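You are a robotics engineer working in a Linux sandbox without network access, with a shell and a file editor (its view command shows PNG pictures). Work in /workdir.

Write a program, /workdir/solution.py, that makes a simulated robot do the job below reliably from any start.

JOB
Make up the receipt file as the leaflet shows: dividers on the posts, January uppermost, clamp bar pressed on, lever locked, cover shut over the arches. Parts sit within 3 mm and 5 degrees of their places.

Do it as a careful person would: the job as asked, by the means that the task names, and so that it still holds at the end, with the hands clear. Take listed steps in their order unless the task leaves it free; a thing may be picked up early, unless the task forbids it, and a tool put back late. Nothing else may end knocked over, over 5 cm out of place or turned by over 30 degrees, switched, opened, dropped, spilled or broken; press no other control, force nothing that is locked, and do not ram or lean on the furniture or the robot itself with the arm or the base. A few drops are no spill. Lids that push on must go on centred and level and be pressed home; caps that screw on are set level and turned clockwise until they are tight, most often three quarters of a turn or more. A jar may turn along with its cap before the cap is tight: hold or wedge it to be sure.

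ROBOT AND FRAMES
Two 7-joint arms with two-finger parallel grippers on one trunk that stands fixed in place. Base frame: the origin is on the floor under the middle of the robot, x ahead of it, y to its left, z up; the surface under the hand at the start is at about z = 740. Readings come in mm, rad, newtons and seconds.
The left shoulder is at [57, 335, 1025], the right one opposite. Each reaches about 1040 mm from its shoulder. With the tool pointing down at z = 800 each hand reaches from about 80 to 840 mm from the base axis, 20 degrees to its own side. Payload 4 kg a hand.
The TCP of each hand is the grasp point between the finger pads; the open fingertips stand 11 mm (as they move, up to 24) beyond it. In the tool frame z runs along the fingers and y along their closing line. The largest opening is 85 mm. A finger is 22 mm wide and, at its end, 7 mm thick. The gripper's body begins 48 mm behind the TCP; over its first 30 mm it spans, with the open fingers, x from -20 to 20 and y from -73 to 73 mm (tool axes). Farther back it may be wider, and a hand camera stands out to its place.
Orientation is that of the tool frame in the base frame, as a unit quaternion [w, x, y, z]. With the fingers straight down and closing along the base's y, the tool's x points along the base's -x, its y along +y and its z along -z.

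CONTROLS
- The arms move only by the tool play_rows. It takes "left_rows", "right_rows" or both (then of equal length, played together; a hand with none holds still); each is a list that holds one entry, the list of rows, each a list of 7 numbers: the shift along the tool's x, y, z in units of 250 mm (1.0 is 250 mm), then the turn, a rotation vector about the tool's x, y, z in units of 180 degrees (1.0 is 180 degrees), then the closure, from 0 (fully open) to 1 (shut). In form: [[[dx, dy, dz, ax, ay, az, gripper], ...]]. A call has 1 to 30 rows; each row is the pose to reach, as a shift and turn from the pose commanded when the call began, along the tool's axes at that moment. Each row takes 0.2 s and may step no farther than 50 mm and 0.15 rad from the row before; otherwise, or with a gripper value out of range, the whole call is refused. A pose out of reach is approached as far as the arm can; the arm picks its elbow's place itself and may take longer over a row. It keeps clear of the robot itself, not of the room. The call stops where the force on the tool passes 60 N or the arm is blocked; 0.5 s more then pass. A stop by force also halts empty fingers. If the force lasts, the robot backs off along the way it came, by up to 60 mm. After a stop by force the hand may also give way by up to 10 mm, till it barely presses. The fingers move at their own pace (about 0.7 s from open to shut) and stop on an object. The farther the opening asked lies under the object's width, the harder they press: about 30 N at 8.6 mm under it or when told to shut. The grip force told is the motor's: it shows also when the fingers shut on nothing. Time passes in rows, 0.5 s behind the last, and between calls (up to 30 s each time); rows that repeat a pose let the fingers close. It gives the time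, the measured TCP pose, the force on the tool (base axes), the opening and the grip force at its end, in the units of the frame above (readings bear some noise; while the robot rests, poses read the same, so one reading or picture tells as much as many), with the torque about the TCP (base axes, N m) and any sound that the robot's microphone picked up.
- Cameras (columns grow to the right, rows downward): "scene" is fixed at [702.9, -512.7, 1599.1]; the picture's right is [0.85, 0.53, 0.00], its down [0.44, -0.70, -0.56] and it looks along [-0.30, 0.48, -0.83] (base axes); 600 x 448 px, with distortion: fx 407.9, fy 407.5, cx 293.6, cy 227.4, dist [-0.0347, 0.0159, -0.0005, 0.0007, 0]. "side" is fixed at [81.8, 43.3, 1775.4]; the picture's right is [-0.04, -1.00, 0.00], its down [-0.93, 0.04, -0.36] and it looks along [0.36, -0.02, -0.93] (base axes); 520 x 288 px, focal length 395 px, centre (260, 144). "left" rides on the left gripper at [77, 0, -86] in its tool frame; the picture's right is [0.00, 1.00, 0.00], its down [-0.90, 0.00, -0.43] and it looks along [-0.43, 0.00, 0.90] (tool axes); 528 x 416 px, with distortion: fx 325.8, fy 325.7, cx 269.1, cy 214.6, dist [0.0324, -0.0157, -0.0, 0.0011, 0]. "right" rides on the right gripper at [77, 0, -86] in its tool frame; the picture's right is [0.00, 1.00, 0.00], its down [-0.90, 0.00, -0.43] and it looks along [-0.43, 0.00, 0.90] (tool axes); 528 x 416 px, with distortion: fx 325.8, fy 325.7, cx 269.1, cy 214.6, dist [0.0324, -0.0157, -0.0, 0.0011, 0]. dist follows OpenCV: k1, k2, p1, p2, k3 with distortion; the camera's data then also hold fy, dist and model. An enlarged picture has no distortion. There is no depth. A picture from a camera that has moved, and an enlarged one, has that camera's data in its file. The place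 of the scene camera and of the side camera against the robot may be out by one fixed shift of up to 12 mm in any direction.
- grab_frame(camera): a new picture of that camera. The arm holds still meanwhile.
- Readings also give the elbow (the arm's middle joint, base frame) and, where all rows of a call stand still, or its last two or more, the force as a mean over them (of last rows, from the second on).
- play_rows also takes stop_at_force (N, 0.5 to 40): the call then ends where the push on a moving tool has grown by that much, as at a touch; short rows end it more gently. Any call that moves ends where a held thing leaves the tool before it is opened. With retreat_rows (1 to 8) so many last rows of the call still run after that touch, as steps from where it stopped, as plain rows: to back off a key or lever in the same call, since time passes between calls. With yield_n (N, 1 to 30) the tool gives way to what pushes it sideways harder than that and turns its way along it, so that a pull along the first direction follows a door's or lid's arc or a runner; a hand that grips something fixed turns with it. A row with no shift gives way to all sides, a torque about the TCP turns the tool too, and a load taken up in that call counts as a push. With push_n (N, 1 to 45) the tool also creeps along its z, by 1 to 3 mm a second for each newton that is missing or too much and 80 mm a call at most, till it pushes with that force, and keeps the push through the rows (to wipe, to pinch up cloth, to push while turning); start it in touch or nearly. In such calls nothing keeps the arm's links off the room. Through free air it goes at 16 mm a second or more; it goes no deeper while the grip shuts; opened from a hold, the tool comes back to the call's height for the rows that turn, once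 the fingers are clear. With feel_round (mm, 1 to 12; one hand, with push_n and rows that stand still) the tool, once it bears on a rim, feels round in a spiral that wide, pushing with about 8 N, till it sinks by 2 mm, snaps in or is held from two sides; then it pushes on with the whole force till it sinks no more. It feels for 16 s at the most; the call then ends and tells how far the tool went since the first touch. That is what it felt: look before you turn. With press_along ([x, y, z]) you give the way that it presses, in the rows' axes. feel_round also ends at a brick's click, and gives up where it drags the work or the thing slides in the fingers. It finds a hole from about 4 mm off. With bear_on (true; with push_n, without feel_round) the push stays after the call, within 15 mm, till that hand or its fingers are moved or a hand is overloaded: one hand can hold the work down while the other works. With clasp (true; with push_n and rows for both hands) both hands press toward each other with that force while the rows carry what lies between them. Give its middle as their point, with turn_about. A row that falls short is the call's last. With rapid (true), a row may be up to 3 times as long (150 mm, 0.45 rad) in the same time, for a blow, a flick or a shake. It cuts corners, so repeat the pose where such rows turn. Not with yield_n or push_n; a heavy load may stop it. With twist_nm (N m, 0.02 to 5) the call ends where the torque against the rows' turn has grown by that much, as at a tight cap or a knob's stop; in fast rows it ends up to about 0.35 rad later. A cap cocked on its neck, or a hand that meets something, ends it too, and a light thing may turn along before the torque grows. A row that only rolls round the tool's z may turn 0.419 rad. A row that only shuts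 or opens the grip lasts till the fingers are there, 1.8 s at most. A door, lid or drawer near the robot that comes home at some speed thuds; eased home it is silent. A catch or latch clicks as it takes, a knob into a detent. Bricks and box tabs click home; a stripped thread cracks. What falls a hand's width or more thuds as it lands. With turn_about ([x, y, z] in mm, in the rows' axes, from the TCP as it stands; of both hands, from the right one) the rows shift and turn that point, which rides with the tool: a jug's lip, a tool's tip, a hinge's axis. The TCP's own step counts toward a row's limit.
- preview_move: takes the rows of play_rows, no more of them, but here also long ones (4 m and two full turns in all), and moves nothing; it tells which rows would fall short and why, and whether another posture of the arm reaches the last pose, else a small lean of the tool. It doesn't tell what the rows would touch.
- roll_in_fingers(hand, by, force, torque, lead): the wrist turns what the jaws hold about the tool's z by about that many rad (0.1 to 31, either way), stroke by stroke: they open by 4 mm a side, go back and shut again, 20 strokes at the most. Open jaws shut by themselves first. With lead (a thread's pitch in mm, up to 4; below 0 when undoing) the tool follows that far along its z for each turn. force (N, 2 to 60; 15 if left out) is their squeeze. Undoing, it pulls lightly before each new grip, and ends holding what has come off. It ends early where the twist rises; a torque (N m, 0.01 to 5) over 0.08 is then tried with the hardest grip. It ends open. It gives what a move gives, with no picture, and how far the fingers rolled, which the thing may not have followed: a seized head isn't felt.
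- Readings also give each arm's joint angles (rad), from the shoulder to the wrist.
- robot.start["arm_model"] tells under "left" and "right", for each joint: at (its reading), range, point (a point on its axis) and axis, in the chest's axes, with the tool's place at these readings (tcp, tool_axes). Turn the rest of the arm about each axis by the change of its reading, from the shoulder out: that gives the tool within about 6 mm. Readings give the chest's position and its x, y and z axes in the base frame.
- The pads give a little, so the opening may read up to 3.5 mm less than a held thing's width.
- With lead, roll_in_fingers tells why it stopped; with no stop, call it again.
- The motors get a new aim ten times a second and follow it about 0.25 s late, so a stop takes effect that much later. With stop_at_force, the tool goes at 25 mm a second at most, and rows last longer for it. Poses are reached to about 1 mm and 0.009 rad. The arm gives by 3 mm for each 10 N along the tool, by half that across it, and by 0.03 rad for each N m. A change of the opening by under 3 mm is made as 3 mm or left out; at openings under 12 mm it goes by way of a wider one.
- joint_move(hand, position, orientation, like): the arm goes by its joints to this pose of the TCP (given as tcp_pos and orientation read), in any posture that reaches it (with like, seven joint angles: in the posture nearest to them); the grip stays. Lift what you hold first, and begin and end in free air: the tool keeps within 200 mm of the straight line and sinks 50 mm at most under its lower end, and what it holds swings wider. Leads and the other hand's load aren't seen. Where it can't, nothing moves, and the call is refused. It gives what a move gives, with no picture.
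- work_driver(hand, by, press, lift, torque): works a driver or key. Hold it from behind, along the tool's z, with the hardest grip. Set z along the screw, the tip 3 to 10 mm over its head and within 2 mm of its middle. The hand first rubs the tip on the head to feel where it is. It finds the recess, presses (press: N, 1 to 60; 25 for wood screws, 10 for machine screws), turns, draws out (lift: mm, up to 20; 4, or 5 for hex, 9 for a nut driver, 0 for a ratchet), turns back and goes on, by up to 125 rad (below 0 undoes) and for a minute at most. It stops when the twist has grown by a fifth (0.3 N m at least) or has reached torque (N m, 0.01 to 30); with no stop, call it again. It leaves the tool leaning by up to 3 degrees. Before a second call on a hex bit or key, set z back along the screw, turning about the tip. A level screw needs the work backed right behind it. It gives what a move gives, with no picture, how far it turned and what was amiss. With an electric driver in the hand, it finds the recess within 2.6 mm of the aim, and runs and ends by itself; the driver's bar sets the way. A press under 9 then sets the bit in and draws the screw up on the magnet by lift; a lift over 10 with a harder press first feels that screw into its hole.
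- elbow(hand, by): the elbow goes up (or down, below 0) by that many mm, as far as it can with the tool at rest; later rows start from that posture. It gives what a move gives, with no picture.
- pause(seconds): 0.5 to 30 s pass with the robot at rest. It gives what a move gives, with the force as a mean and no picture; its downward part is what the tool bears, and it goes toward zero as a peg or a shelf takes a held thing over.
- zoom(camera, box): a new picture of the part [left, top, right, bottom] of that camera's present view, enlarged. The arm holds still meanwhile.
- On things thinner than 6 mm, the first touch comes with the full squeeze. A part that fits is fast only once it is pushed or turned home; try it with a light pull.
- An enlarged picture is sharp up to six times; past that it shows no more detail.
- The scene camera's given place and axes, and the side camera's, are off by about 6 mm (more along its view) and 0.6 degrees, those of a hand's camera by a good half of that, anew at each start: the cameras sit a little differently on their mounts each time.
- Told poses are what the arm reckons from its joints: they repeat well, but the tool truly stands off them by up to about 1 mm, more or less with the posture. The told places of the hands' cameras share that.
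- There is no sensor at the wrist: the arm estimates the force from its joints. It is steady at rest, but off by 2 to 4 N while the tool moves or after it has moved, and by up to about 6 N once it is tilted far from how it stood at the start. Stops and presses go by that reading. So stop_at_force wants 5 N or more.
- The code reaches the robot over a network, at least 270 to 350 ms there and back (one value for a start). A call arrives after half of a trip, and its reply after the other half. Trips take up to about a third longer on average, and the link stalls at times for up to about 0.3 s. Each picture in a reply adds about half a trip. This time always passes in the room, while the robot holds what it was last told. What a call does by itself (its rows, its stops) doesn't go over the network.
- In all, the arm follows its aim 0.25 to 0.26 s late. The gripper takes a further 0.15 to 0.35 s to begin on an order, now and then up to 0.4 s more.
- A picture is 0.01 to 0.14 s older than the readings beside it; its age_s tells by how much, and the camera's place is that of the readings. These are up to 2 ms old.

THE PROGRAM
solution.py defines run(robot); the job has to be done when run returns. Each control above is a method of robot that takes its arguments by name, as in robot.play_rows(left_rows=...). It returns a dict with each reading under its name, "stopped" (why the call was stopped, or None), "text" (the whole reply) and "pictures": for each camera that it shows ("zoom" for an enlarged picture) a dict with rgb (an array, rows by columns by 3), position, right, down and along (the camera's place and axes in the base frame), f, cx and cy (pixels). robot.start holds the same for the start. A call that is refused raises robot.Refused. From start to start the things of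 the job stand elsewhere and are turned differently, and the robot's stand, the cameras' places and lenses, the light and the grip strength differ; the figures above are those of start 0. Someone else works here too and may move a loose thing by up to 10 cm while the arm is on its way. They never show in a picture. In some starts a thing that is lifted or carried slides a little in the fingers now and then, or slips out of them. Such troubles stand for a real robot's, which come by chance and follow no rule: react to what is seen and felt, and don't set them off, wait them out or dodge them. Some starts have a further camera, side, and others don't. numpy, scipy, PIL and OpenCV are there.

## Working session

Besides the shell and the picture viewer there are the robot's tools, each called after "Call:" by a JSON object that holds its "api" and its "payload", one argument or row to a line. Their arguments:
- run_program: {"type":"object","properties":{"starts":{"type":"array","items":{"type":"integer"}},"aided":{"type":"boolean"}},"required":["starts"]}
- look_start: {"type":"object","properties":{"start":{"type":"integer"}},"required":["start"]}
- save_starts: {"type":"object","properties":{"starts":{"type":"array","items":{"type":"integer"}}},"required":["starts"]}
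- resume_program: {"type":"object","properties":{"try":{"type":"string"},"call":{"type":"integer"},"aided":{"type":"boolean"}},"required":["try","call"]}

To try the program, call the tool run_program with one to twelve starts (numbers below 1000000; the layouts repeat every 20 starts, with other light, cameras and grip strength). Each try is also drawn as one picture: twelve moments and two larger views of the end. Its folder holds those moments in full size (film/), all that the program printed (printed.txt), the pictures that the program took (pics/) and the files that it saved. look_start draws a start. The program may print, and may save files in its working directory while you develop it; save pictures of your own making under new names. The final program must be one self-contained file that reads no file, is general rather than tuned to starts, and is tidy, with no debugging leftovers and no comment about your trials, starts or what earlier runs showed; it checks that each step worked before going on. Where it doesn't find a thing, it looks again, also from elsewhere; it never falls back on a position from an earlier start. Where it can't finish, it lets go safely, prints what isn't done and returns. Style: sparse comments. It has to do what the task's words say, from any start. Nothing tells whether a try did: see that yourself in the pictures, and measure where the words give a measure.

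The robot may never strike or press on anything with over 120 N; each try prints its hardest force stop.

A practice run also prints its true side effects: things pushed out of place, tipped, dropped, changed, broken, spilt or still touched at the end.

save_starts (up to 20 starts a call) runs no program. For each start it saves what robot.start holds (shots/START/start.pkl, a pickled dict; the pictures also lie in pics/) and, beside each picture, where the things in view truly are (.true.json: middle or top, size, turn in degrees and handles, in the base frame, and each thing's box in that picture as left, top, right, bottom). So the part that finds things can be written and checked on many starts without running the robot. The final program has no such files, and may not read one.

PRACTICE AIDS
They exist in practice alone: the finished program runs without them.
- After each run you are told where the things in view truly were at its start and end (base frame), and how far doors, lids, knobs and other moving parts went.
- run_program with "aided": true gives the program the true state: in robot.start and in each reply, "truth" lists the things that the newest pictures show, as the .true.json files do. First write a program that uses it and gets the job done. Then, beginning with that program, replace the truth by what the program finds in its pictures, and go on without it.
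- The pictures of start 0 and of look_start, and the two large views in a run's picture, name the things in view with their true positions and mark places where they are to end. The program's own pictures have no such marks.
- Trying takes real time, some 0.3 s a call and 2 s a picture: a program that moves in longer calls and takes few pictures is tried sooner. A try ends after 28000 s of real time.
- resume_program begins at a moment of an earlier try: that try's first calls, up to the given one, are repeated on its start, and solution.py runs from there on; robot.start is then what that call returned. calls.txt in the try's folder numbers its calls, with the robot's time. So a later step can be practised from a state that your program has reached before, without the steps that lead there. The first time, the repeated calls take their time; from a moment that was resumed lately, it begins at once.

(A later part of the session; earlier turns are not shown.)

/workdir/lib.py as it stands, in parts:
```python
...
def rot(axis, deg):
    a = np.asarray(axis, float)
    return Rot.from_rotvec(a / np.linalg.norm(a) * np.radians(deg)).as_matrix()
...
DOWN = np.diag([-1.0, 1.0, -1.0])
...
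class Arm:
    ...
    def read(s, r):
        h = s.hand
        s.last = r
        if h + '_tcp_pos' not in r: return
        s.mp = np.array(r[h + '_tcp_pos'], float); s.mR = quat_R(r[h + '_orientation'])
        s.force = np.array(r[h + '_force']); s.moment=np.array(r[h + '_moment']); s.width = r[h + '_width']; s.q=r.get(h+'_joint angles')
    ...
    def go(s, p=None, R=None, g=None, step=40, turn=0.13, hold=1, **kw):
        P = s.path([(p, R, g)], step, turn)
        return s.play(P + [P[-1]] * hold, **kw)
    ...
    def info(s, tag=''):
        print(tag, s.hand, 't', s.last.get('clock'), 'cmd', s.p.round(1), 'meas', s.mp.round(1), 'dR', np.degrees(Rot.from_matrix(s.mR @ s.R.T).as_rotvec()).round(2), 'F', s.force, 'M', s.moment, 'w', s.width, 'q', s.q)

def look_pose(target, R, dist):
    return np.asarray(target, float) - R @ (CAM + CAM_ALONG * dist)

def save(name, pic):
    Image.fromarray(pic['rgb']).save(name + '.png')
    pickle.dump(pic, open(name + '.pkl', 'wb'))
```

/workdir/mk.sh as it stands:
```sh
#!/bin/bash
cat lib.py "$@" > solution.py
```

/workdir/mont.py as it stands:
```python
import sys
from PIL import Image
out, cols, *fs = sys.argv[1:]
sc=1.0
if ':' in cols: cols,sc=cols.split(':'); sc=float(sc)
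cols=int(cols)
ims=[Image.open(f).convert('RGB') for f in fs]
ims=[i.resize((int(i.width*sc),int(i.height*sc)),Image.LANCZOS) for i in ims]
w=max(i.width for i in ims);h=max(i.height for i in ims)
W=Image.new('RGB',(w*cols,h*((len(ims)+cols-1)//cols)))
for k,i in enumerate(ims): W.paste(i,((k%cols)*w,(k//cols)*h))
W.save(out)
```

View /workdir/tmp/a.png

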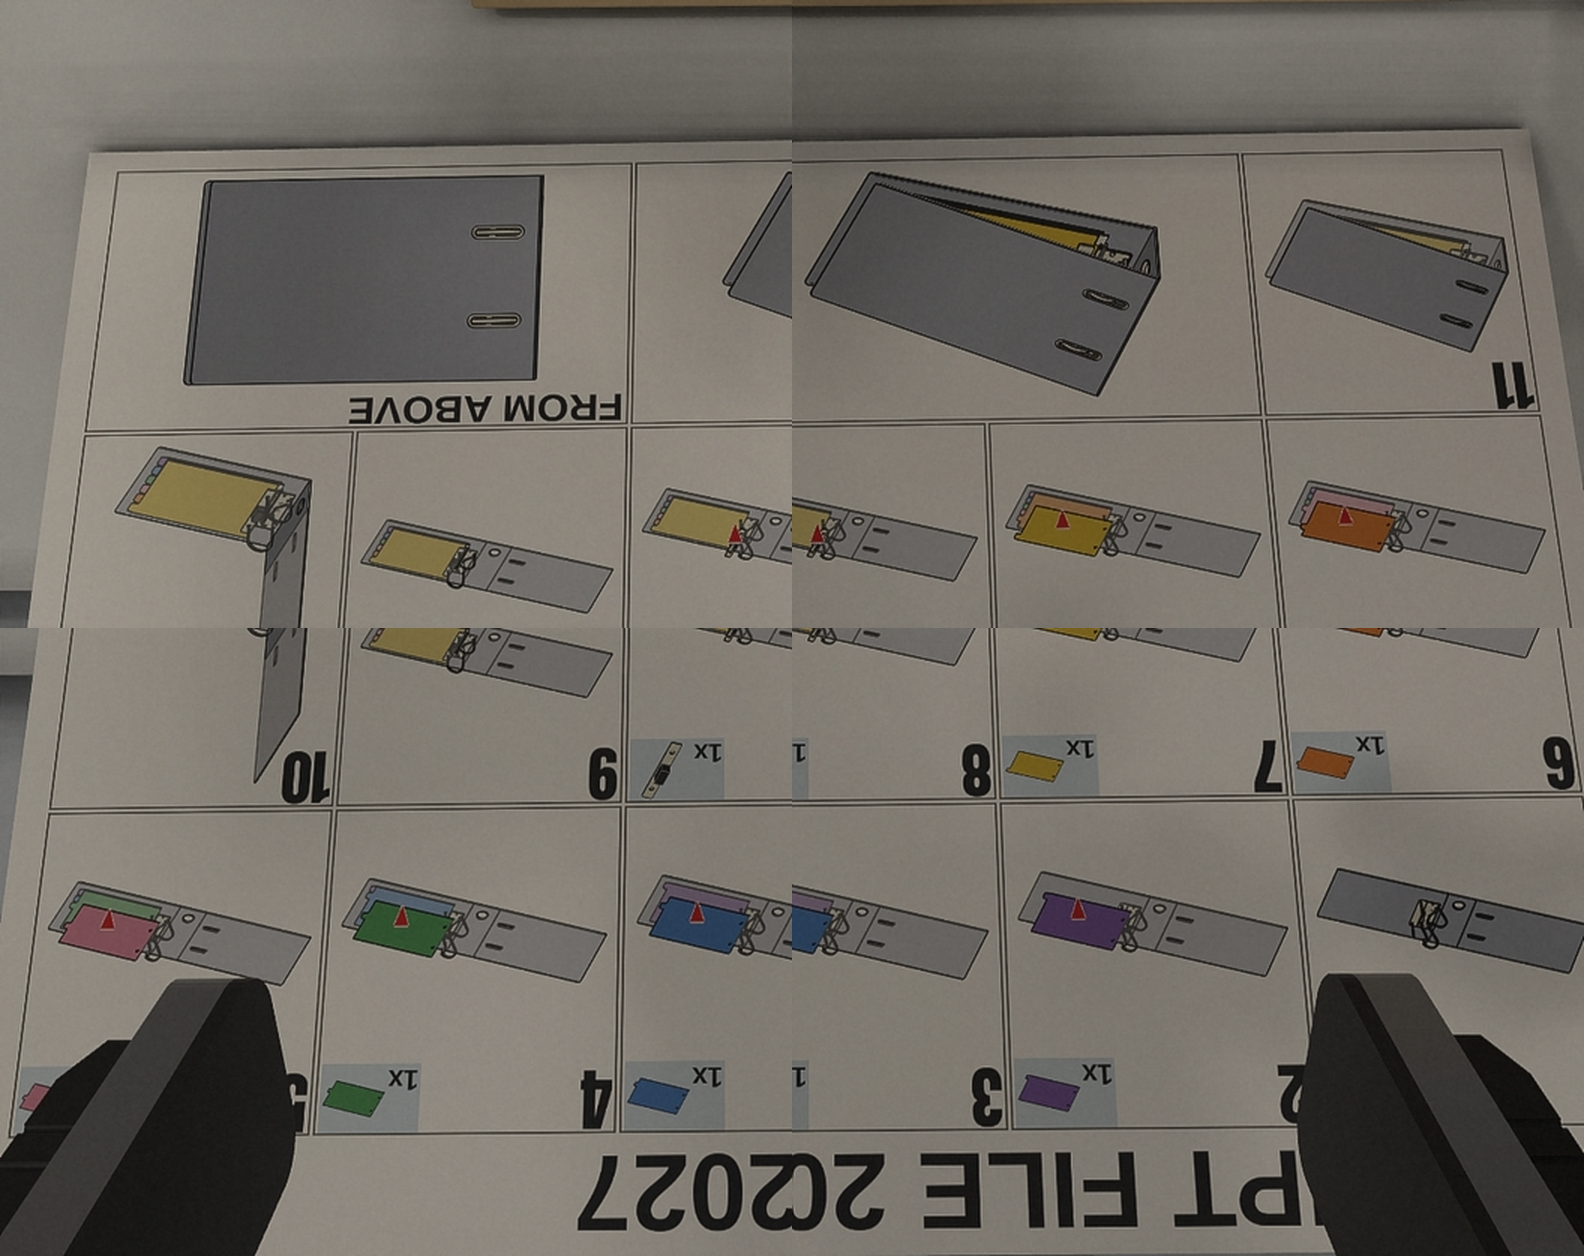

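View /workdir/tmp/b.png

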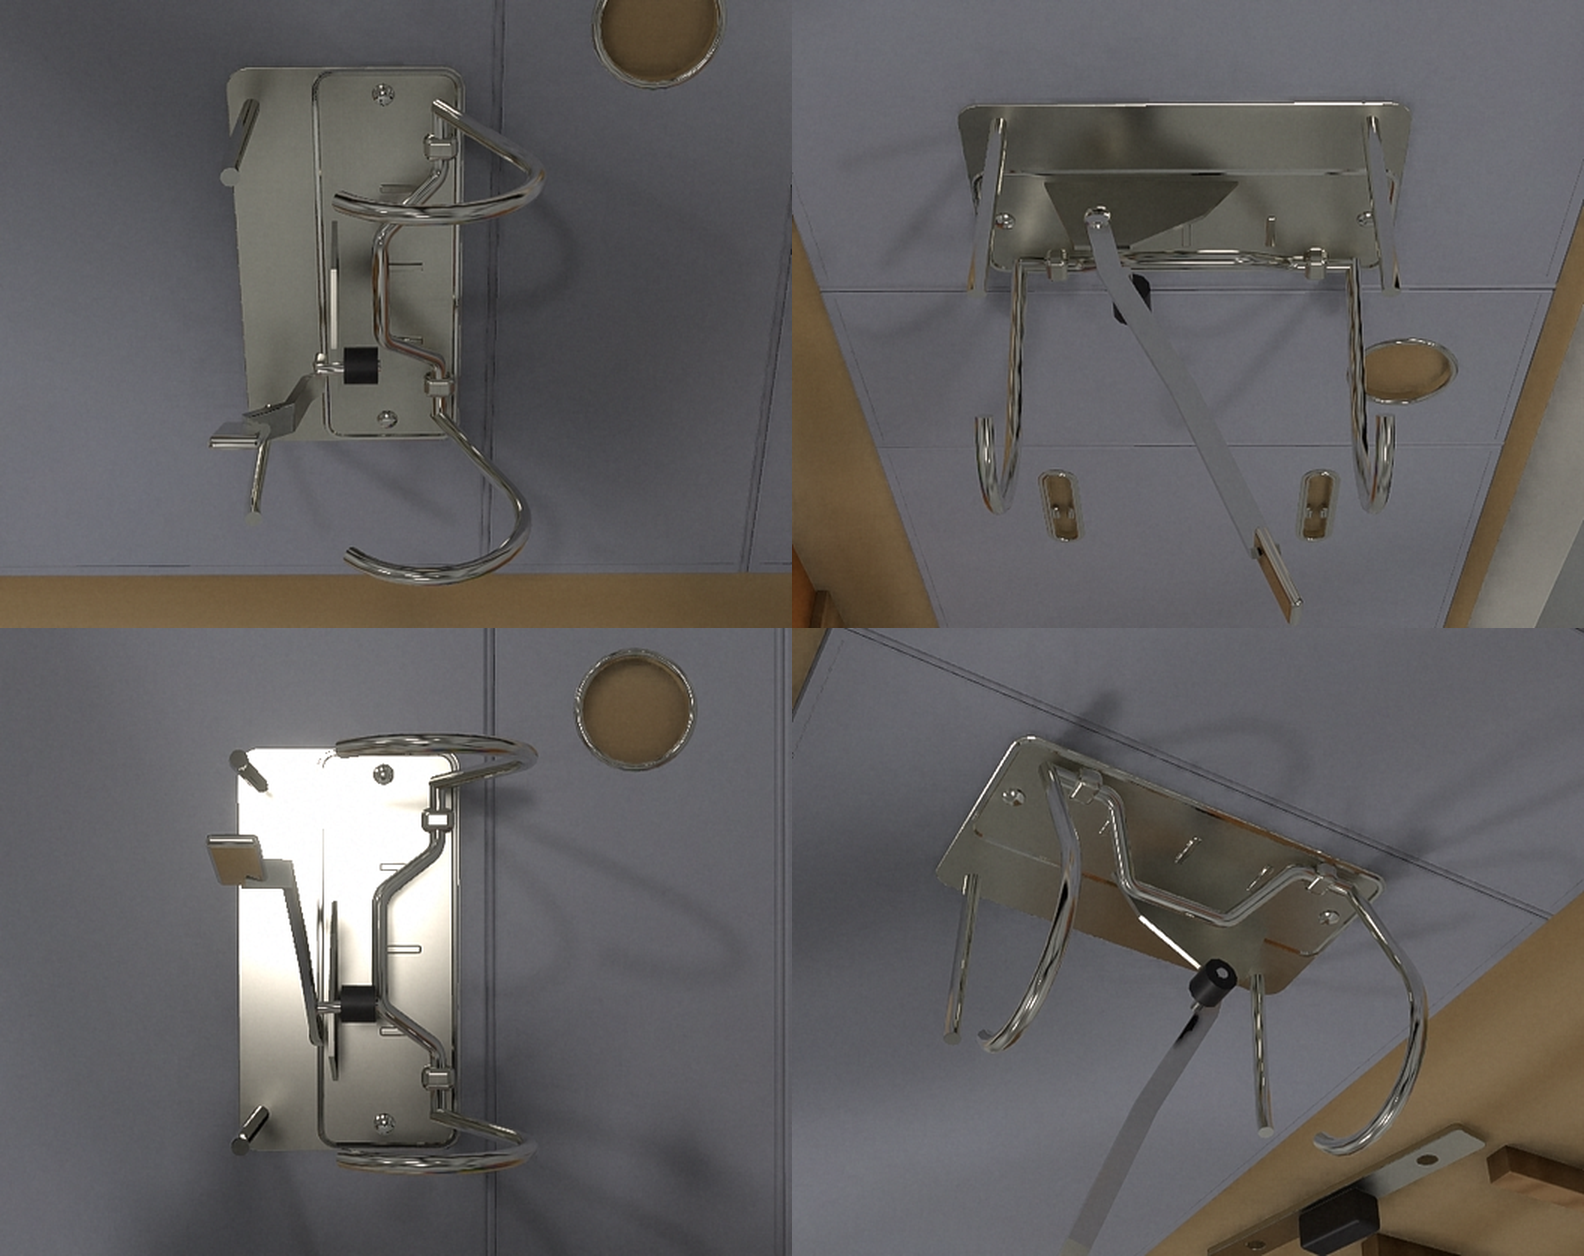

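View /workdir/tmp/c.png

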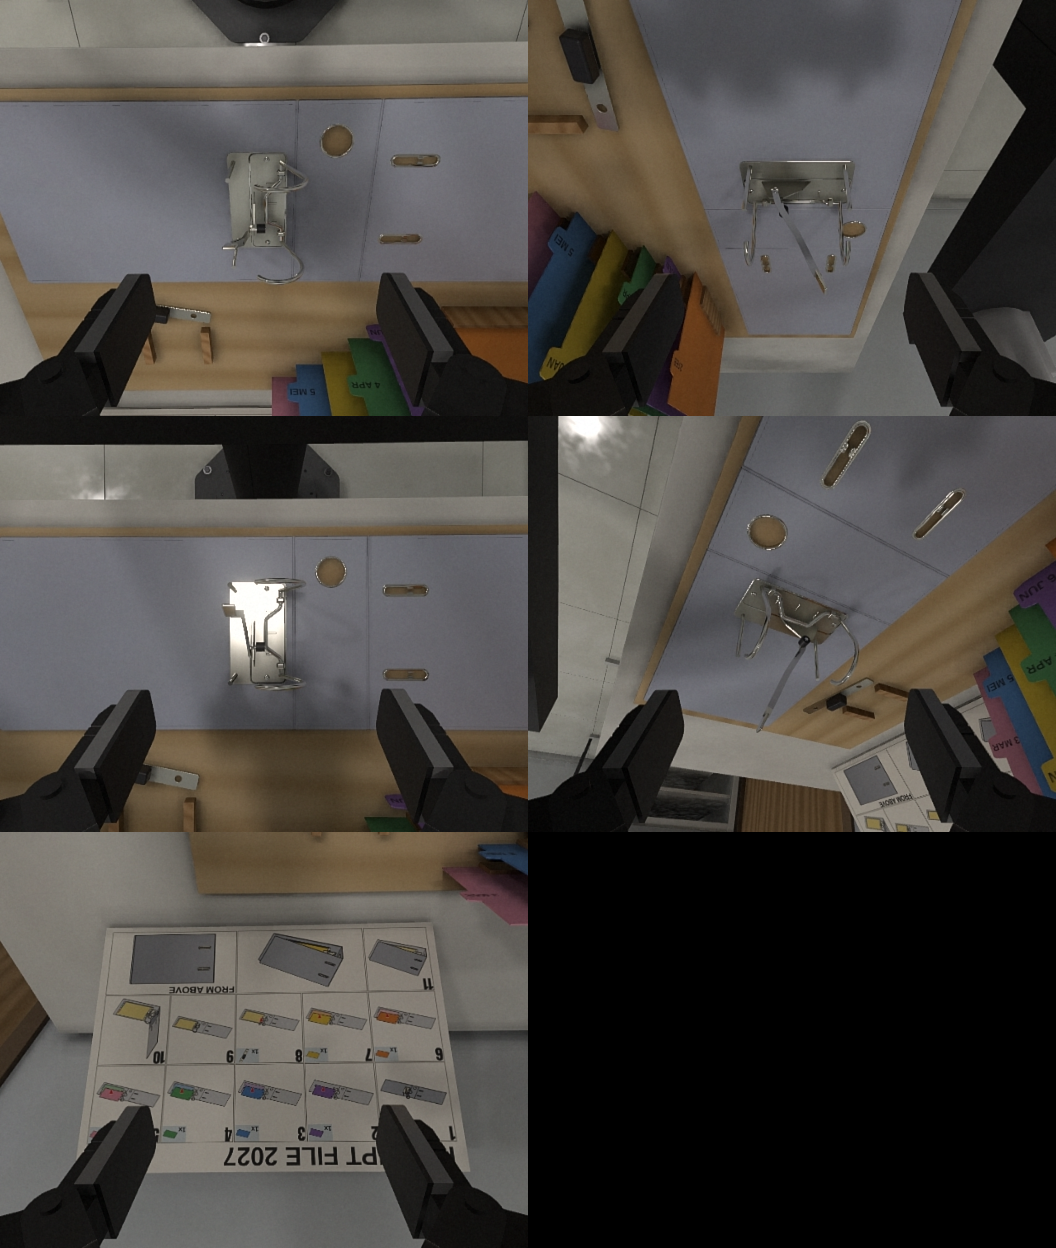

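```bash
cd /workdir; cat >> lib.py <<'EOF'

def project(pic, P):
    d = np.asarray(P, float) - pic['position']
    z = d @ pic['along']; x = d @ pic['right'] / z; y = d @ pic['down'] / z
    if 'dist' in pic:
        k1, k2, p1, p2, k3 = pic['dist']; r2 = x * x + y * y; k = 1 + k1 * r2 + k2 * r2**2 + k3 * r2**3
        x, y = x * k + 2 * p1 * x * y + p2 * (r2 + 2 * x * x), y * k + p1 * (r2 + 2 * y * y) + 2 * p2 * x * y
    return np.stack([pic['f'] * x + pic['cx'], pic.get('fy', pic['f']) * y + pic['cy']], -1)

def rays(pic, uv):
    uv = np.asarray(uv, float)
    K = np.array([[pic['f'], 0, pic['cx']], [0, pic.get('fy', pic['f']), pic['cy']], [0, 0, 1]])
    n = cv2.undistortPoints(uv.reshape(-1, 1, 2), K, np.array(pic.get('dist', np.zeros(5)), float)).reshape(uv.shape)
    d = n[..., :1] * pic['right'] + n[..., 1:] * pic['down'] + pic['along']
    return d / np.linalg.norm(d, axis=-1, keepdims=True)

def on_plane(pic, uv, z, n=Z):
    d = rays(pic, uv)
    return pic['position'] + d * ((z - pic['position'] @ n) / (d @ n))[..., None]

def snap(robot, cam, name, at=None, mag=3):
    p = robot.grab_frame(camera=cam)['pictures'][cam]; save(name, p)
    if at is not None:
        for i, a in enumerate(np.reshape(at, (-1, 3))):
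            u, v = project(p, a); H, W = p['rgb'].shape[:2]; w, h = W / mag / 2, H / mag / 2
            u = np.clip(u, w, W - w); v = np.clip(v, h, H - h)
            save(f'{name}z{i}', robot.zoom(camera=cam, box=[int(u - w), int(v - h), int(u + w), int(v + h)])['pictures']['zoom'])
    return p
EOF
cat > e2.py <<'EOF'

def run(robot):
    L, Rr = Arm(robot, 'left'), Arm(robot, 'right')
    R = rot(Y, -35) @ DOWN
    L.go([420, 260, 1000], R)
    L.go(look_pose([513, 260, 830], R, 300), R); L.info()
    snap(robot, 'left', 'div', [[513, 355, 822], [513, 180, 822]], 3)
    R = rot(Z, -50) @ rot(Y, -30) @ DOWN
    L.go([380,400,950],R)
    L.go(look_pose([382, 390, 750], R, 220), R); L.info()
    snap(robot, 'left', 'edge', [[382, 390, 750]], 3)
    R = rot(Y, 10) @ DOWN
    Rr.go(look_pose([530, -116, 750], R, 220), R); Rr.info()
    snap(robot, 'right', 'bar', [[513, -116, 750]], 2.5)
    R = rot(Z, 90) @ rot(Y, -25) @ DOWN
    Rr.go([560,-100,1000], R)
    Rr.go(look_pose([570, 60, 790], R, 260), R); Rr.info()
    snap(robot, 'right', 'rack', [[570, 60, 780]], 2)
    Rr.go([450, -100, 1000], DOWN, 1.0)
    R = rot(Z, -90) @ rot(Y, -60) @ DOWN
    L.go([450, 300, 1050], R)
    L.go(look_pose([450, -100, 1090], R, 420), R); L.info()
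    snap(robot, 'left', 'grip', [[450, -100, 1020]], 3)
    Rr.go([450, -100, 1000], rot(Z, -90) @ DOWN, 1.0); Rr.info()
    snap(robot, 'left', 'gripb', [[450, -100, 1020]], 3)
    Rr.go(g=0.8, hold=4); Rr.info()
    snap(robot, 'left', 'gripc', [[450, -100, 1020]], 3)
EOF
./mk.sh e2.py
```

```text
(no output)
```

Call:
{"api": "run_program", "payload": {
  "starts": [0]
}}

```text
start 0: the program ran to its end; ended at 36 s after 27 calls; force stops 0; side effects: none; picture: runs/004_start0/film.png
truly, at the start (base frame, mm): purple divider middle [535.0, 230.0, 822.0], turned -90.0 degrees; blue divider middle [601.0, 140.0, 822.0], turned -90.0 degrees; green divider middle [557.0, 200.0, 822.0], turned -90.0 degrees; pink divider middle [623.0, 110.0, 822.0], turned -90.0 degrees; orange divider middle [513.0, 260.0, 822.0], turned -90.0 degrees; yellow divider middle [579.0, 170.0, 822.0], turned -90.0 degrees; clamp bar middle [513.0, -116.0, 756.0], turned 168.0 degrees; receipt file lever middle [383.0, -6.0, 812.0], turned to 68.0 degrees (shut 0.0, open 68.0); receipt file front board middle [382.0, 248.0, 749.0], turned to -0.0 degrees (shut 101.0, open 0.0); receipt file middle [382.0, -107.0, 774.0], turned -90.0 degrees; receipt file arches middle [382.0, 23.0, 787.0], turned to 24.0 degrees (shut 0.0, open 25.0); receipt file leaflet middle [787.0, -186.0, 873.0], turned -89.0 degrees; receipt file lower eyelet spring middle [380.0, 144.0, 750.0], slid to -0.0 (shut 0.0, open 2.0); filing board middle [465.0, 70.0, 758.0], turned -90.0 degrees; receipt file spine middle [386.0, 70.0, 749.0], turned to 0.0 degrees (shut 90.0, open 0.0)
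truly, at the end (base frame, mm): purple divider middle [535.0, 230.0, 822.0], turned -90.0 degrees; blue divider middle [601.0, 140.0, 822.0], turned -90.0 degrees; green divider middle [557.0, 200.0, 822.0], turned -90.0 degrees; pink divider middle [623.0, 110.0, 822.0], turned -90.0 degrees; orange divider middle [513.0, 260.0, 822.0], turned -90.0 degrees; yellow divider middle [579.0, 170.0, 822.0], turned -90.0 degrees; clamp bar middle [513.0, -116.0, 756.0], turned 168.0 degrees; receipt file lever middle [383.0, -6.0, 812.0], turned to 68.0 degrees (shut 0.0, open 68.0); receipt file arches middle [382.0, 23.0, 787.0], turned to 24.0 degrees (shut 0.0, open 25.0); receipt file middle [382.0, -107.0, 774.0], turned -90.0 degrees; receipt file spine middle [386.0, 70.0, 749.0], turned to 0.0 degrees (shut 90.0, open 0.0); filing board middle [465.0, 70.0, 758.0], turned -90.0 degrees; receipt file leaflet middle [787.0, -186.0, 873.0], turned -89.0 degrees
truly, parts that move: receipt file lever turns from 0 (shut) to 68 (open) degrees: 68 at the start, 68 to 68 on the way, 68 at the end; receipt file front board turns from 101 (shut) to 0 (open) degrees: -0 at the start, -0 to -0 on the way, -0 at the end; receipt file arches turns from 0 (shut) to 25 (open) degrees: 24 at the start, 24 to 24 on the way, 24 at the end; receipt file lower eyelet spring slides from 0 (shut) to 2 (open) mm: -0 at the start, -0 to -0 on the way, -0 at the end; receipt file spine turns from 90 (shut) to 0 (open) degrees: 0 at the start, 0 to 0 on the way, 0 at the end
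 left t 4.8 cmd [364.2 260.  951.4] meas [365.7 259.3 953.4] dR [0.18 0.56 0.18] F [0.5 1.8 0.1] M [-0.18  0.02  0.  ] w 85.2 q [-1.065, 0.471, -1.979, 2.525, 1.333, 0.909, 1.312]
 left t 8.7 cmd [335.9 444.9 838.6] meas [365.6 259.  951.5] dR [-1.66 -4.29 50.17] F [0.1 1.3 0.6] M [-0.15 -0.03  0.03] w 85.2 q [-1.056, 0.466, -1.965, 2.531, 1.344, 0.901, 1.304]
 right t 11.9 cmd [ 532.  -116.   863.9] meas [ 531.6 -116.4  863.8] dR [ 0.1   0.1  -0.12] F [ 2.   1.6 -0.6] M [-0.15  0.36  0.03] w 85.2 q [0.093, 0.855, -0.572, 1.302, 0.351, 1.253, 2.473]
 right t 17.5 cmd [570.  -34.6 909.9] meas [557.9 -93.4 946.2] dR [ -6.46   6.19 -20.01] F [0.6 0.4 0.1] M [0.   0.13 0.08] w 85.2 q [-0.168, 1.559, -2.265, 1.44, 1.585, 1.95, 3.06]
 left t 26.9 cmd [ 450.   205.8 1146.5] meas [ 597.6  191.4 1277.9] dR [-1.71 -4.29 50.34] F [-1.5  0.1 -3.2] M [-0.43 -0.47  0.14] w 85.2 q [-0.908, 0.969, -2.21, 1.618, 1.299, 1.038, 2.751]
 right t 31.7 cmd [ 450. -100. 1000.] meas [ 435.1 -105.3 1054.7] dR [ -6.28   6.12 -19.9 ] F [-0.9  2.2  0.1] M [-0.26 -0.12  0.04] w 0.0 q [-0.007, 0.62, -1.044, 1.274, 0.475, 1.672, 0.253]
 right t 35.1 cmd [ 450. -100. 1000.] meas [ 435.2 -105.3 1054.5] dR [ -6.28   6.12 -19.9 ] F [-1.1  2.3  0.1] M [-0.28 -0.14  0.05] w 16.8 q [-0.007, 0.621, -1.044, 1.274, 0.475, 1.672, 0.255]
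```

```bash
cd /workdir; R=runs/004_start0; python3 mont.py tmp/a.png 3 $R/div.png $R/divz0.png $R/divz1.png $R/edgez0.png $R/bar.png $R/barz0.png $R/rack.png $R/rackz0.png $R/grip.png
```

```text
(no output)
```

View /workdir/tmp/a.png

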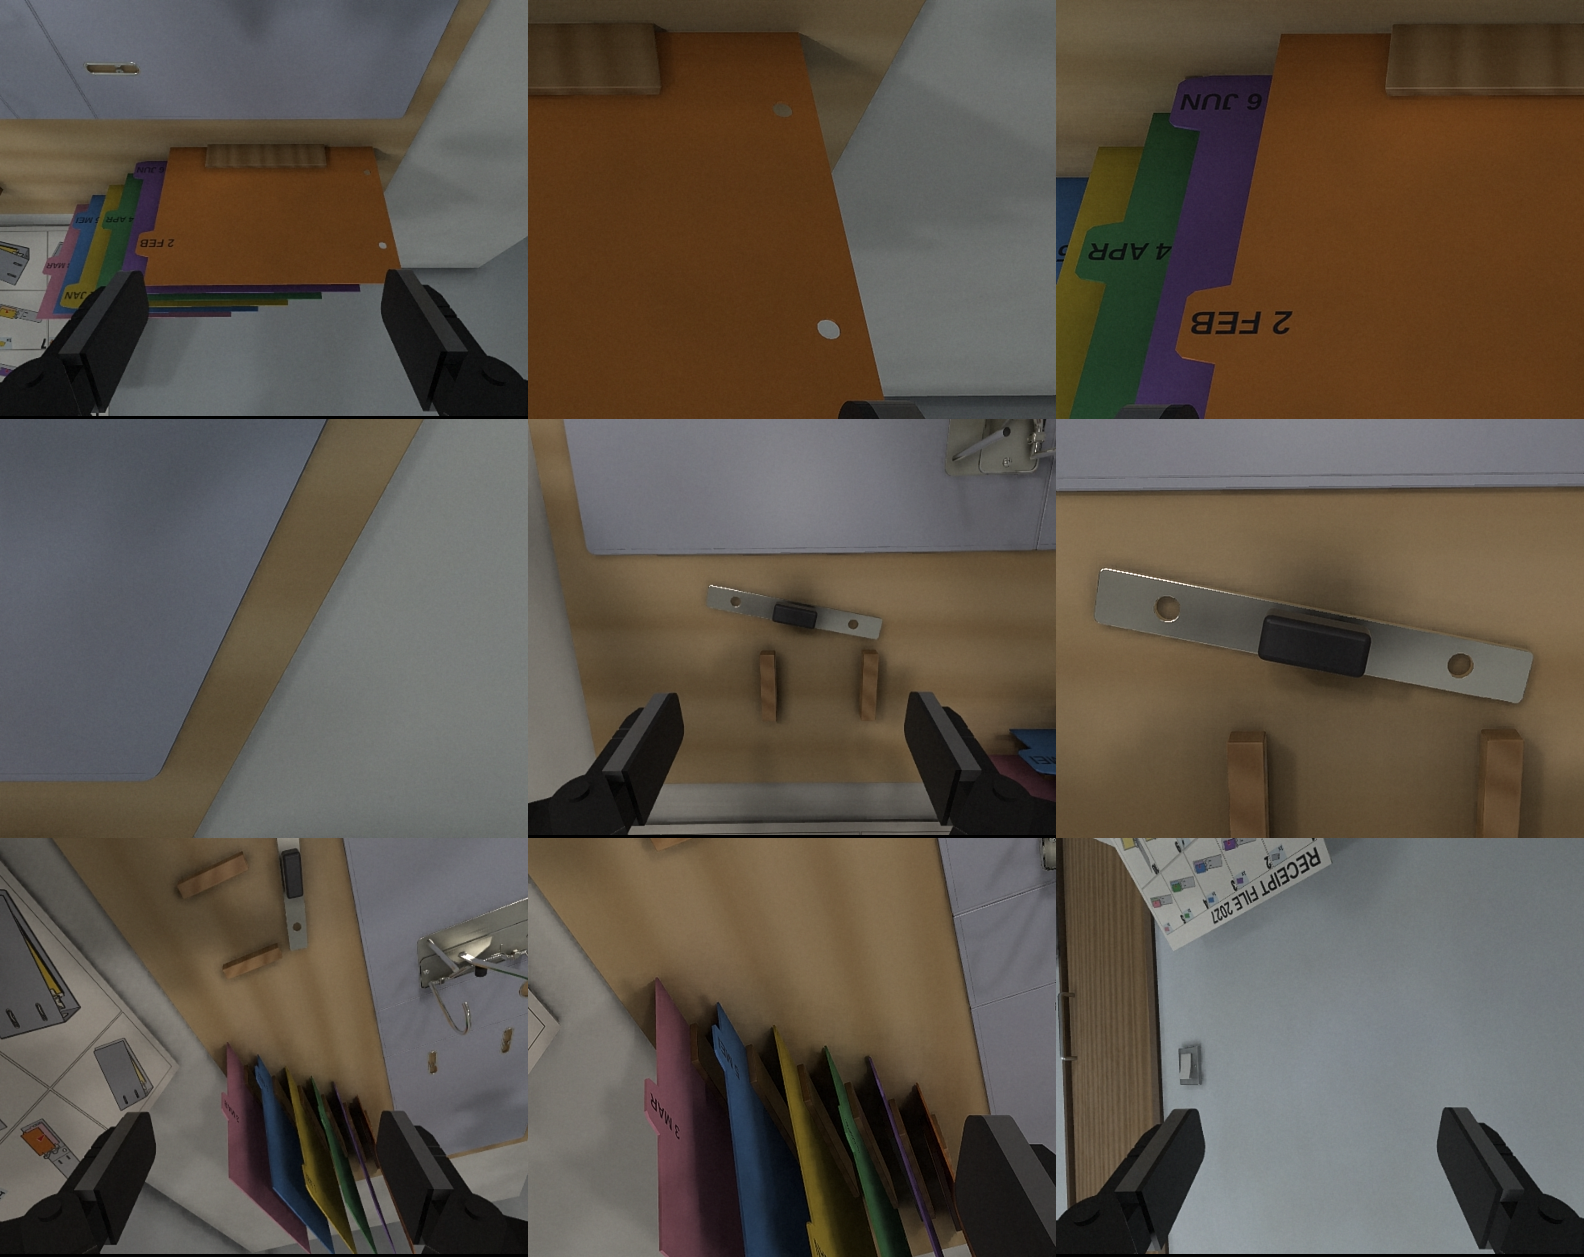

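```bash
cd /workdir; cat > kin.py <<'EOF'
class Kin:
    def __init__(s, start, hand):
        m = start['arm_model'][hand]
        C = np.array(start['chest axes'], float).T; c = np.array(start['chest position'], float)
        s.at = np.array(m['at']); s.lim = np.array(m['range'])
        s.pt = np.array(m['point']) @ C.T + c; s.ax = np.array(m['axis']) @ C.T
        s.ax /= np.linalg.norm(s.ax, axis=1, keepdims=True)
        s.tcp = C @ m['tcp'] + c; s.R = Rot.from_matrix(C @ np.array(m['tool_axes']).T).as_matrix()
    def fk(s, q):
        Rs = Rot.from_rotvec(s.ax * (np.asarray(q) - s.at)[:, None]).as_matrix()
        R, t = np.eye(3), np.zeros(3); pts, axs = [], []
        for i in range(7):
            pts.append(R @ s.pt[i] + t); axs.append(R @ s.ax[i])
            t = t + R @ (s.pt[i] - Rs[i] @ s.pt[i]); R = R @ Rs[i]
        return R @ s.tcp + t, R @ s.R, np.array(pts), np.array(axs)
    def ik(s, p, R, q, margin=0.03, n=60, pull=None):
        q = np.array(q, float); lo, hi = s.lim[:, 0] + margin, s.lim[:, 1] - margin
        for it in range(n):
            p1, R1, pts, axs = s.fk(q)
            e = np.r_[(p - p1) / 300, Rot.from_matrix(R @ R1.T).as_rotvec()]
            if np.linalg.norm(e) < 1e-4 and (pull is None or it > n // 2): break
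            J = np.r_[np.cross(axs, p1 - pts).T / 300, axs.T]
            Ji = J.T @ np.linalg.inv(J @ J.T + 1e-3 * np.eye(6))
            d = Ji @ e
            if pull is not None and it < n // 2:
                d += (np.eye(7) - Ji @ J) @ pull(q)
            q = np.clip(q + d * min(1, 0.4 / (np.abs(d).max() + 1e-9)), lo, hi)
        return q, np.linalg.norm(e)
EOF
cat > an1.py <<'EOF'
from lib import *
exec(open('kin.py').read())
import sys
st=pickle.load(open('shots/0/start.pkl','rb'))
K={h:Kin(st,h) for h in ('left','right')}
rng=np.random.default_rng(0)
def sols(h,p,R,n=25):
    k=K[h]; out=[]
    for i in range(n):
        q0=rng.uniform(k.lim[:,0],k.lim[:,1])*0.8; q0[1]=abs(q0[1])*0.7; q0[0]*=0.5
        def pull(q):
            m=np.minimum(q-k.lim[:,0],k.lim[:,1]-q); 
            return -0.1*np.sign(q-k.lim.mean(1))*np.exp(-m/0.4)*3
        q,e=k.ik(np.array(p,float),R,q0,pull=pull)
        if e<1e-3:
            m=np.minimum(q-k.lim[:,0],k.lim[:,1]-q).min(); pts=k.fk(q)[2]
            if pts[3][2]>950 and q[1]>0: out.append((m,q,pts[3],pts[5]))
    out.sort(key=lambda a:-a[0]); res=[]
    for o in out:
        if all(np.abs(o[1]-r[1]).max()>1.0 for r in res): res.append(o)
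    return res
def show(h,p,R,tag='',n=2):
    S=sols(h,p,R)
    if not S: print(tag,'none')
    for m,q,e,w in S[:n]: print(tag,'m %.2f'%m,q.round(2),'elb',e.round(),'wr',w.round())
def toolR(z,x):
    z=np.array(z,float);x=np.array(x,float);z/=np.linalg.norm(z);x-=z*(x@z);x/=np.linalg.norm(x); return np.c_[x,np.cross(z,x),z]
if __name__=='__main__':
  for s in range(20):
    d=pickle.load(open(f'shots/{s}/start.pkl','rb')); print(s,d['left_tcp_pos'],d['left_joint angles'],d['right_tcp_pos'],d['right_joint angles'])
  for al in (30,45,60):
    for side in (1,):
        a=np.radians(al); Rr=toolR([0,np.cos(a),-np.sin(a)],[0,side*np.sin(a),side*np.cos(a)])
        for dx,dy in [(-50,0),(50,-50),(0,-200),(-50,-150)]:
            tag=f'al{al} s{side} {dx},{dy}'
            show('right',[513+dx,170+dy,884],Rr,tag+' rack1',1)
            T=rot(X,-15)@rot(Y,90)
            show('right',np.array([382+dx,-20+dy,800])+rot(X,-15)@[62,-185,0],T@Rr,tag+' file ',1)
EOF
python3 an1.py
```

```text
0 [533.5, 329.3, 996.3] [-0.565, 0.618, -0.981, 1.443, 0.515, 1.353, 2.702] [528.2, -128.7, 1031.6] [0.068, 0.567, -0.613, 1.232, 0.318, 1.436, 2.494]
1 [565.0, 307.5, 988.7] [0.593, 0.648, 0.997, 1.386, -0.541, 1.395, -2.742] [438.1, -139.0, 1064.8] [0.021, 0.339, -0.63, 1.457, 0.199, 1.412, 2.487]
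2 [433.0, 154.4, 1067.4] [-0.262, 0.421, -1.052, 1.477, 0.365, 1.454, 2.347] [507.5, -195.3, 1022.7] [-0.258, 0.557, -0.927, 1.408, 0.443, 1.395, 2.47]
3 [470.5, 272.6, 1072.8] [-0.489, 0.375, -0.913, 1.459, 0.297, 1.45, 2.714] [435.0, -149.5, 1068.7] [-0.028, 0.323, -0.661, 1.47, 0.197, 1.417, 2.503]
4 [468.3, 276.1, 1075.1] [-0.614, 0.45, -1.15, 1.459, 0.41, 1.492, 2.611] [519.7, -160.0, 1001.5] [-0.042, 0.552, -0.663, 1.379, 0.339, 1.325, 2.512]
5 [514.5, 175.0, 999.1] [-0.134, 0.56, -0.775, 1.417, 0.393, 1.323, 2.482] [494.0, -226.1, 1059.9] [-0.422, 0.546, -1.122, 1.388, 0.489, 1.503, 2.473]
6 [453.7, 74.3, 1059.5] [0.354, 0.41, -0.344, 1.323, 0.138, 1.431, 2.452] [471.3, -270.6, 1047.2] [-0.635, 0.545, -1.269, 1.518, 0.522, 1.461, 2.492]
7 [486.2, 241.5, 1055.4] [-0.131, 0.347, -0.478, 1.447, 0.159, 1.388, 2.791] [444.9, -116.3, 1046.3] [0.122, 0.379, -0.562, 1.45, 0.202, 1.372, 2.449]
8 [415.6, 195.7, 1084.7] [0.023, 0.188, -0.412, 1.543, 0.075, 1.424, 2.705] [520.1, -157.9, 1023.1] [-0.058, 0.548, -0.712, 1.326, 0.353, 1.391, 2.501]
9 [472.7, 268.0, 1050.9] [2.396, -0.712, 1.545, 1.557, 0.712, 1.597, 2.304] [444.9, -115.8, 1062.4] [0.086, 0.382, -0.625, 1.405, 0.222, 1.426, 2.433]
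10 [448.8, 99.6, 1049.1] [0.237, 0.384, -0.44, 1.408, 0.162, 1.382, 2.461] [480.7, -253.9, 1014.3] [-0.559, 0.586, -1.213, 1.56, 0.557, 1.384, 2.436]
11 [498.9, 216.7, 1011.5] [-0.241, 0.482, -0.766, 1.487, 0.339, 1.311, 2.585] [448.4, -101.9, 1035.1] [0.148, 0.412, -0.574, 1.445, 0.225, 1.351, 2.41]
12 [413.8, 200.7, 1076.7] [-0.312, 0.248, -0.843, 1.562, 0.187, 1.415, 2.595] [433.8, -154.3, 1091.8] [-0.093, 0.319, -0.747, 1.415, 0.216, 1.487, 2.494]
13 [455.2, 296.2, 1057.1] [-0.529, 0.316, -0.834, 1.557, 0.239, 1.375, 2.817] [375.0, -30.1, 1038.8] [0.686, 0.318, -0.099, 1.501, 0.031, 1.325, 2.354]
14 [520.8, 155.1, 995.3] [-0.052, 0.576, -0.707, 1.379, 0.374, 1.323, 2.473] [476.9, -260.3, 1002.6] [-0.471, 0.469, -0.946, 1.604, 0.394, 1.272, 2.599]
15 [550.2, 300.2, 989.9] [-0.569, 0.815, -1.293, 1.389, 0.778, 1.497, 2.461] [431.7, -156.5, 1067.2] [-0.052, 0.309, -0.667, 1.492, 0.192, 1.407, 2.519]
16 [475.9, 262.1, 1052.3] [-0.522, 0.456, -1.049, 1.489, 0.396, 1.426, 2.602] [442.9, -123.6, 1064.3] [0.045, 0.372, -0.658, 1.421, 0.227, 1.426, 2.438]
17 [484.0, 247.1, 1068.5] [-0.07, 0.319, -0.368, 1.426, 0.115, 1.419, 2.843] [500.8, -211.0, 1057.6] [-0.284, 0.494, -0.901, 1.361, 0.382, 1.464, 2.546]
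18 [408.5, 211.6, 1084.4] [-0.066, 0.166, -0.469, 1.573, 0.077, 1.422, 2.735] [443.7, -121.5, 1067.9] [0.068, 0.37, -0.632, 1.407, 0.218, 1.435, 2.443]
19 [424.8, 175.2, 1084.1] [0.04, 0.236, -0.463, 1.492, 0.105, 1.438, 2.635] [444.3, -116.7, 1065.9] [0.054, 0.386, -0.672, 1.401, 0.239, 1.435, 2.421]
al30 s1 -50,0 rack1 m 0.76 [-0.15  1.37 -1.34  1.77  1.41  0.26 -0.  ] elb [ 465. -403. 1115.] wr [ 463.  -98. 1039.]
al30 s1 -50,0 file  m 0.72 [-0.74  1.37 -0.86  1.58 -0.17  1.32  0.54] elb [ 359. -613. 1114.] wr [ 549. -458.  917.]
al30 s1 50,-50 rack1 m 1.02 [-0.12  1.13 -0.88  1.51 -0.57  0.44  1.84] elb [ 436. -381. 1207.] wr [ 563. -148. 1039.]
al30 s1 50,-50 file  m 0.39 [-0.7   1.55 -1.08  1.1   0.03  1.65  0.32] elb [ 377. -607. 1040.] wr [ 649. -508.  917.]
al30 s1 0,-200 rack1 m 0.72 [-0.63  1.48 -1.47  1.81  0.8   0.55  0.83] elb [ 391. -586. 1070.] wr [ 513. -298. 1039.]
al30 s1 0,-200 file  m 0.13 [-0.9   1.53 -1.    1.02  0.09  1.92  0.46] elb [ 313. -665. 1048.] wr [ 599. -658.  917.]
al30 s1 -50,-150 rack1 m 0.57 [-0.54  1.43 -1.42  1.96  1.06  0.37  0.49] elb [ 410. -553. 1092.] wr [ 463. -248. 1039.]
al30 s1 -50,-150 file  m 0.35 [-0.87  1.33 -0.68  1.36 -0.13  1.69  0.69] elb [ 319. -645. 1128.] wr [ 549. -608.  917.]
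al45 s1 -50,0 rack1 m 0.88 [-0.01  1.13 -1.2   1.65  0.96  0.43  0.22] elb [ 438. -343. 1210.] wr [ 463.  -49. 1103.]
al45 s1 -50,0 file  m 0.43 [-0.53  1.39 -0.77  1.36 -0.16  1.61  0.55] elb [ 412. -546. 1104.] wr [ 613. -410.  904.]
al45 s1 50,-50 rack1 m 1.12 [-0.02  1.05 -0.92  1.41  0.1   0.54  1.09] elb [ 423. -346. 1237.] wr [ 563.  -99. 1103.]
al45 s1 50,-50 file  m 0.04 [-0.48  1.59 -1.    0.79  0.02  2.    0.37] elb [ 430. -530. 1023.] wr [ 713. -460.  904.]
al45 s1 0,-200 rack1 m 0.77 [-0.52  1.24 -1.4   1.76  0.82  0.65  0.65] elb [ 399. -535. 1167.] wr [ 513. -249. 1103.]
al45 s1 0,-200 file  none
al45 s1 -50,-150 rack1 m 0.64 [-0.43  1.35 -1.55  1.89  1.24  0.71  0.18] elb [ 427. -511. 1123.] wr [ 463. -199. 1103.]
al45 s1 -50,-150 file  m 0.13 [-0.74  1.43 -0.78  1.17  0.01  1.91  0.61] elb [ 363. -615. 1088.] wr [ 613. -560.  904.]
al60 s1 -50,0 rack1 m 1.07 [ 0.15  1.07 -1.19  1.46  0.9   0.78  0.2 ] elb [ 423. -286. 1233.] wr [ 463.   15. 1152.]
al60 s1 -50,0 file  m 0.17 [-0.41  1.53 -0.93  1.14  0.01  1.87  0.41] elb [ 442. -506. 1048.] wr [ 662. -348.  888.]
al60 s1 50,-50 rack1 m 1.22 [ 0.37  0.86 -0.31  1.25 -0.29  0.79  1.2 ] elb [ 358. -220. 1301.] wr [ 563.  -35. 1152.]
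al60 s1 50,-50 file  none
al60 s1 0,-200 rack1 m 0.86 [-0.33  0.99 -1.2   1.67  0.66  0.75  0.64] elb [ 387. -452. 1260.] wr [ 513. -185. 1152.]
al60 s1 0,-200 file  none
al60 s1 -50,-150 rack1 m 0.76 [-0.27  1.22 -1.55  1.77  1.18  0.96  0.12] elb [ 436. -447. 1174.] wr [ 463. -135. 1152.]
al60 s1 -50,-150 file  none
```

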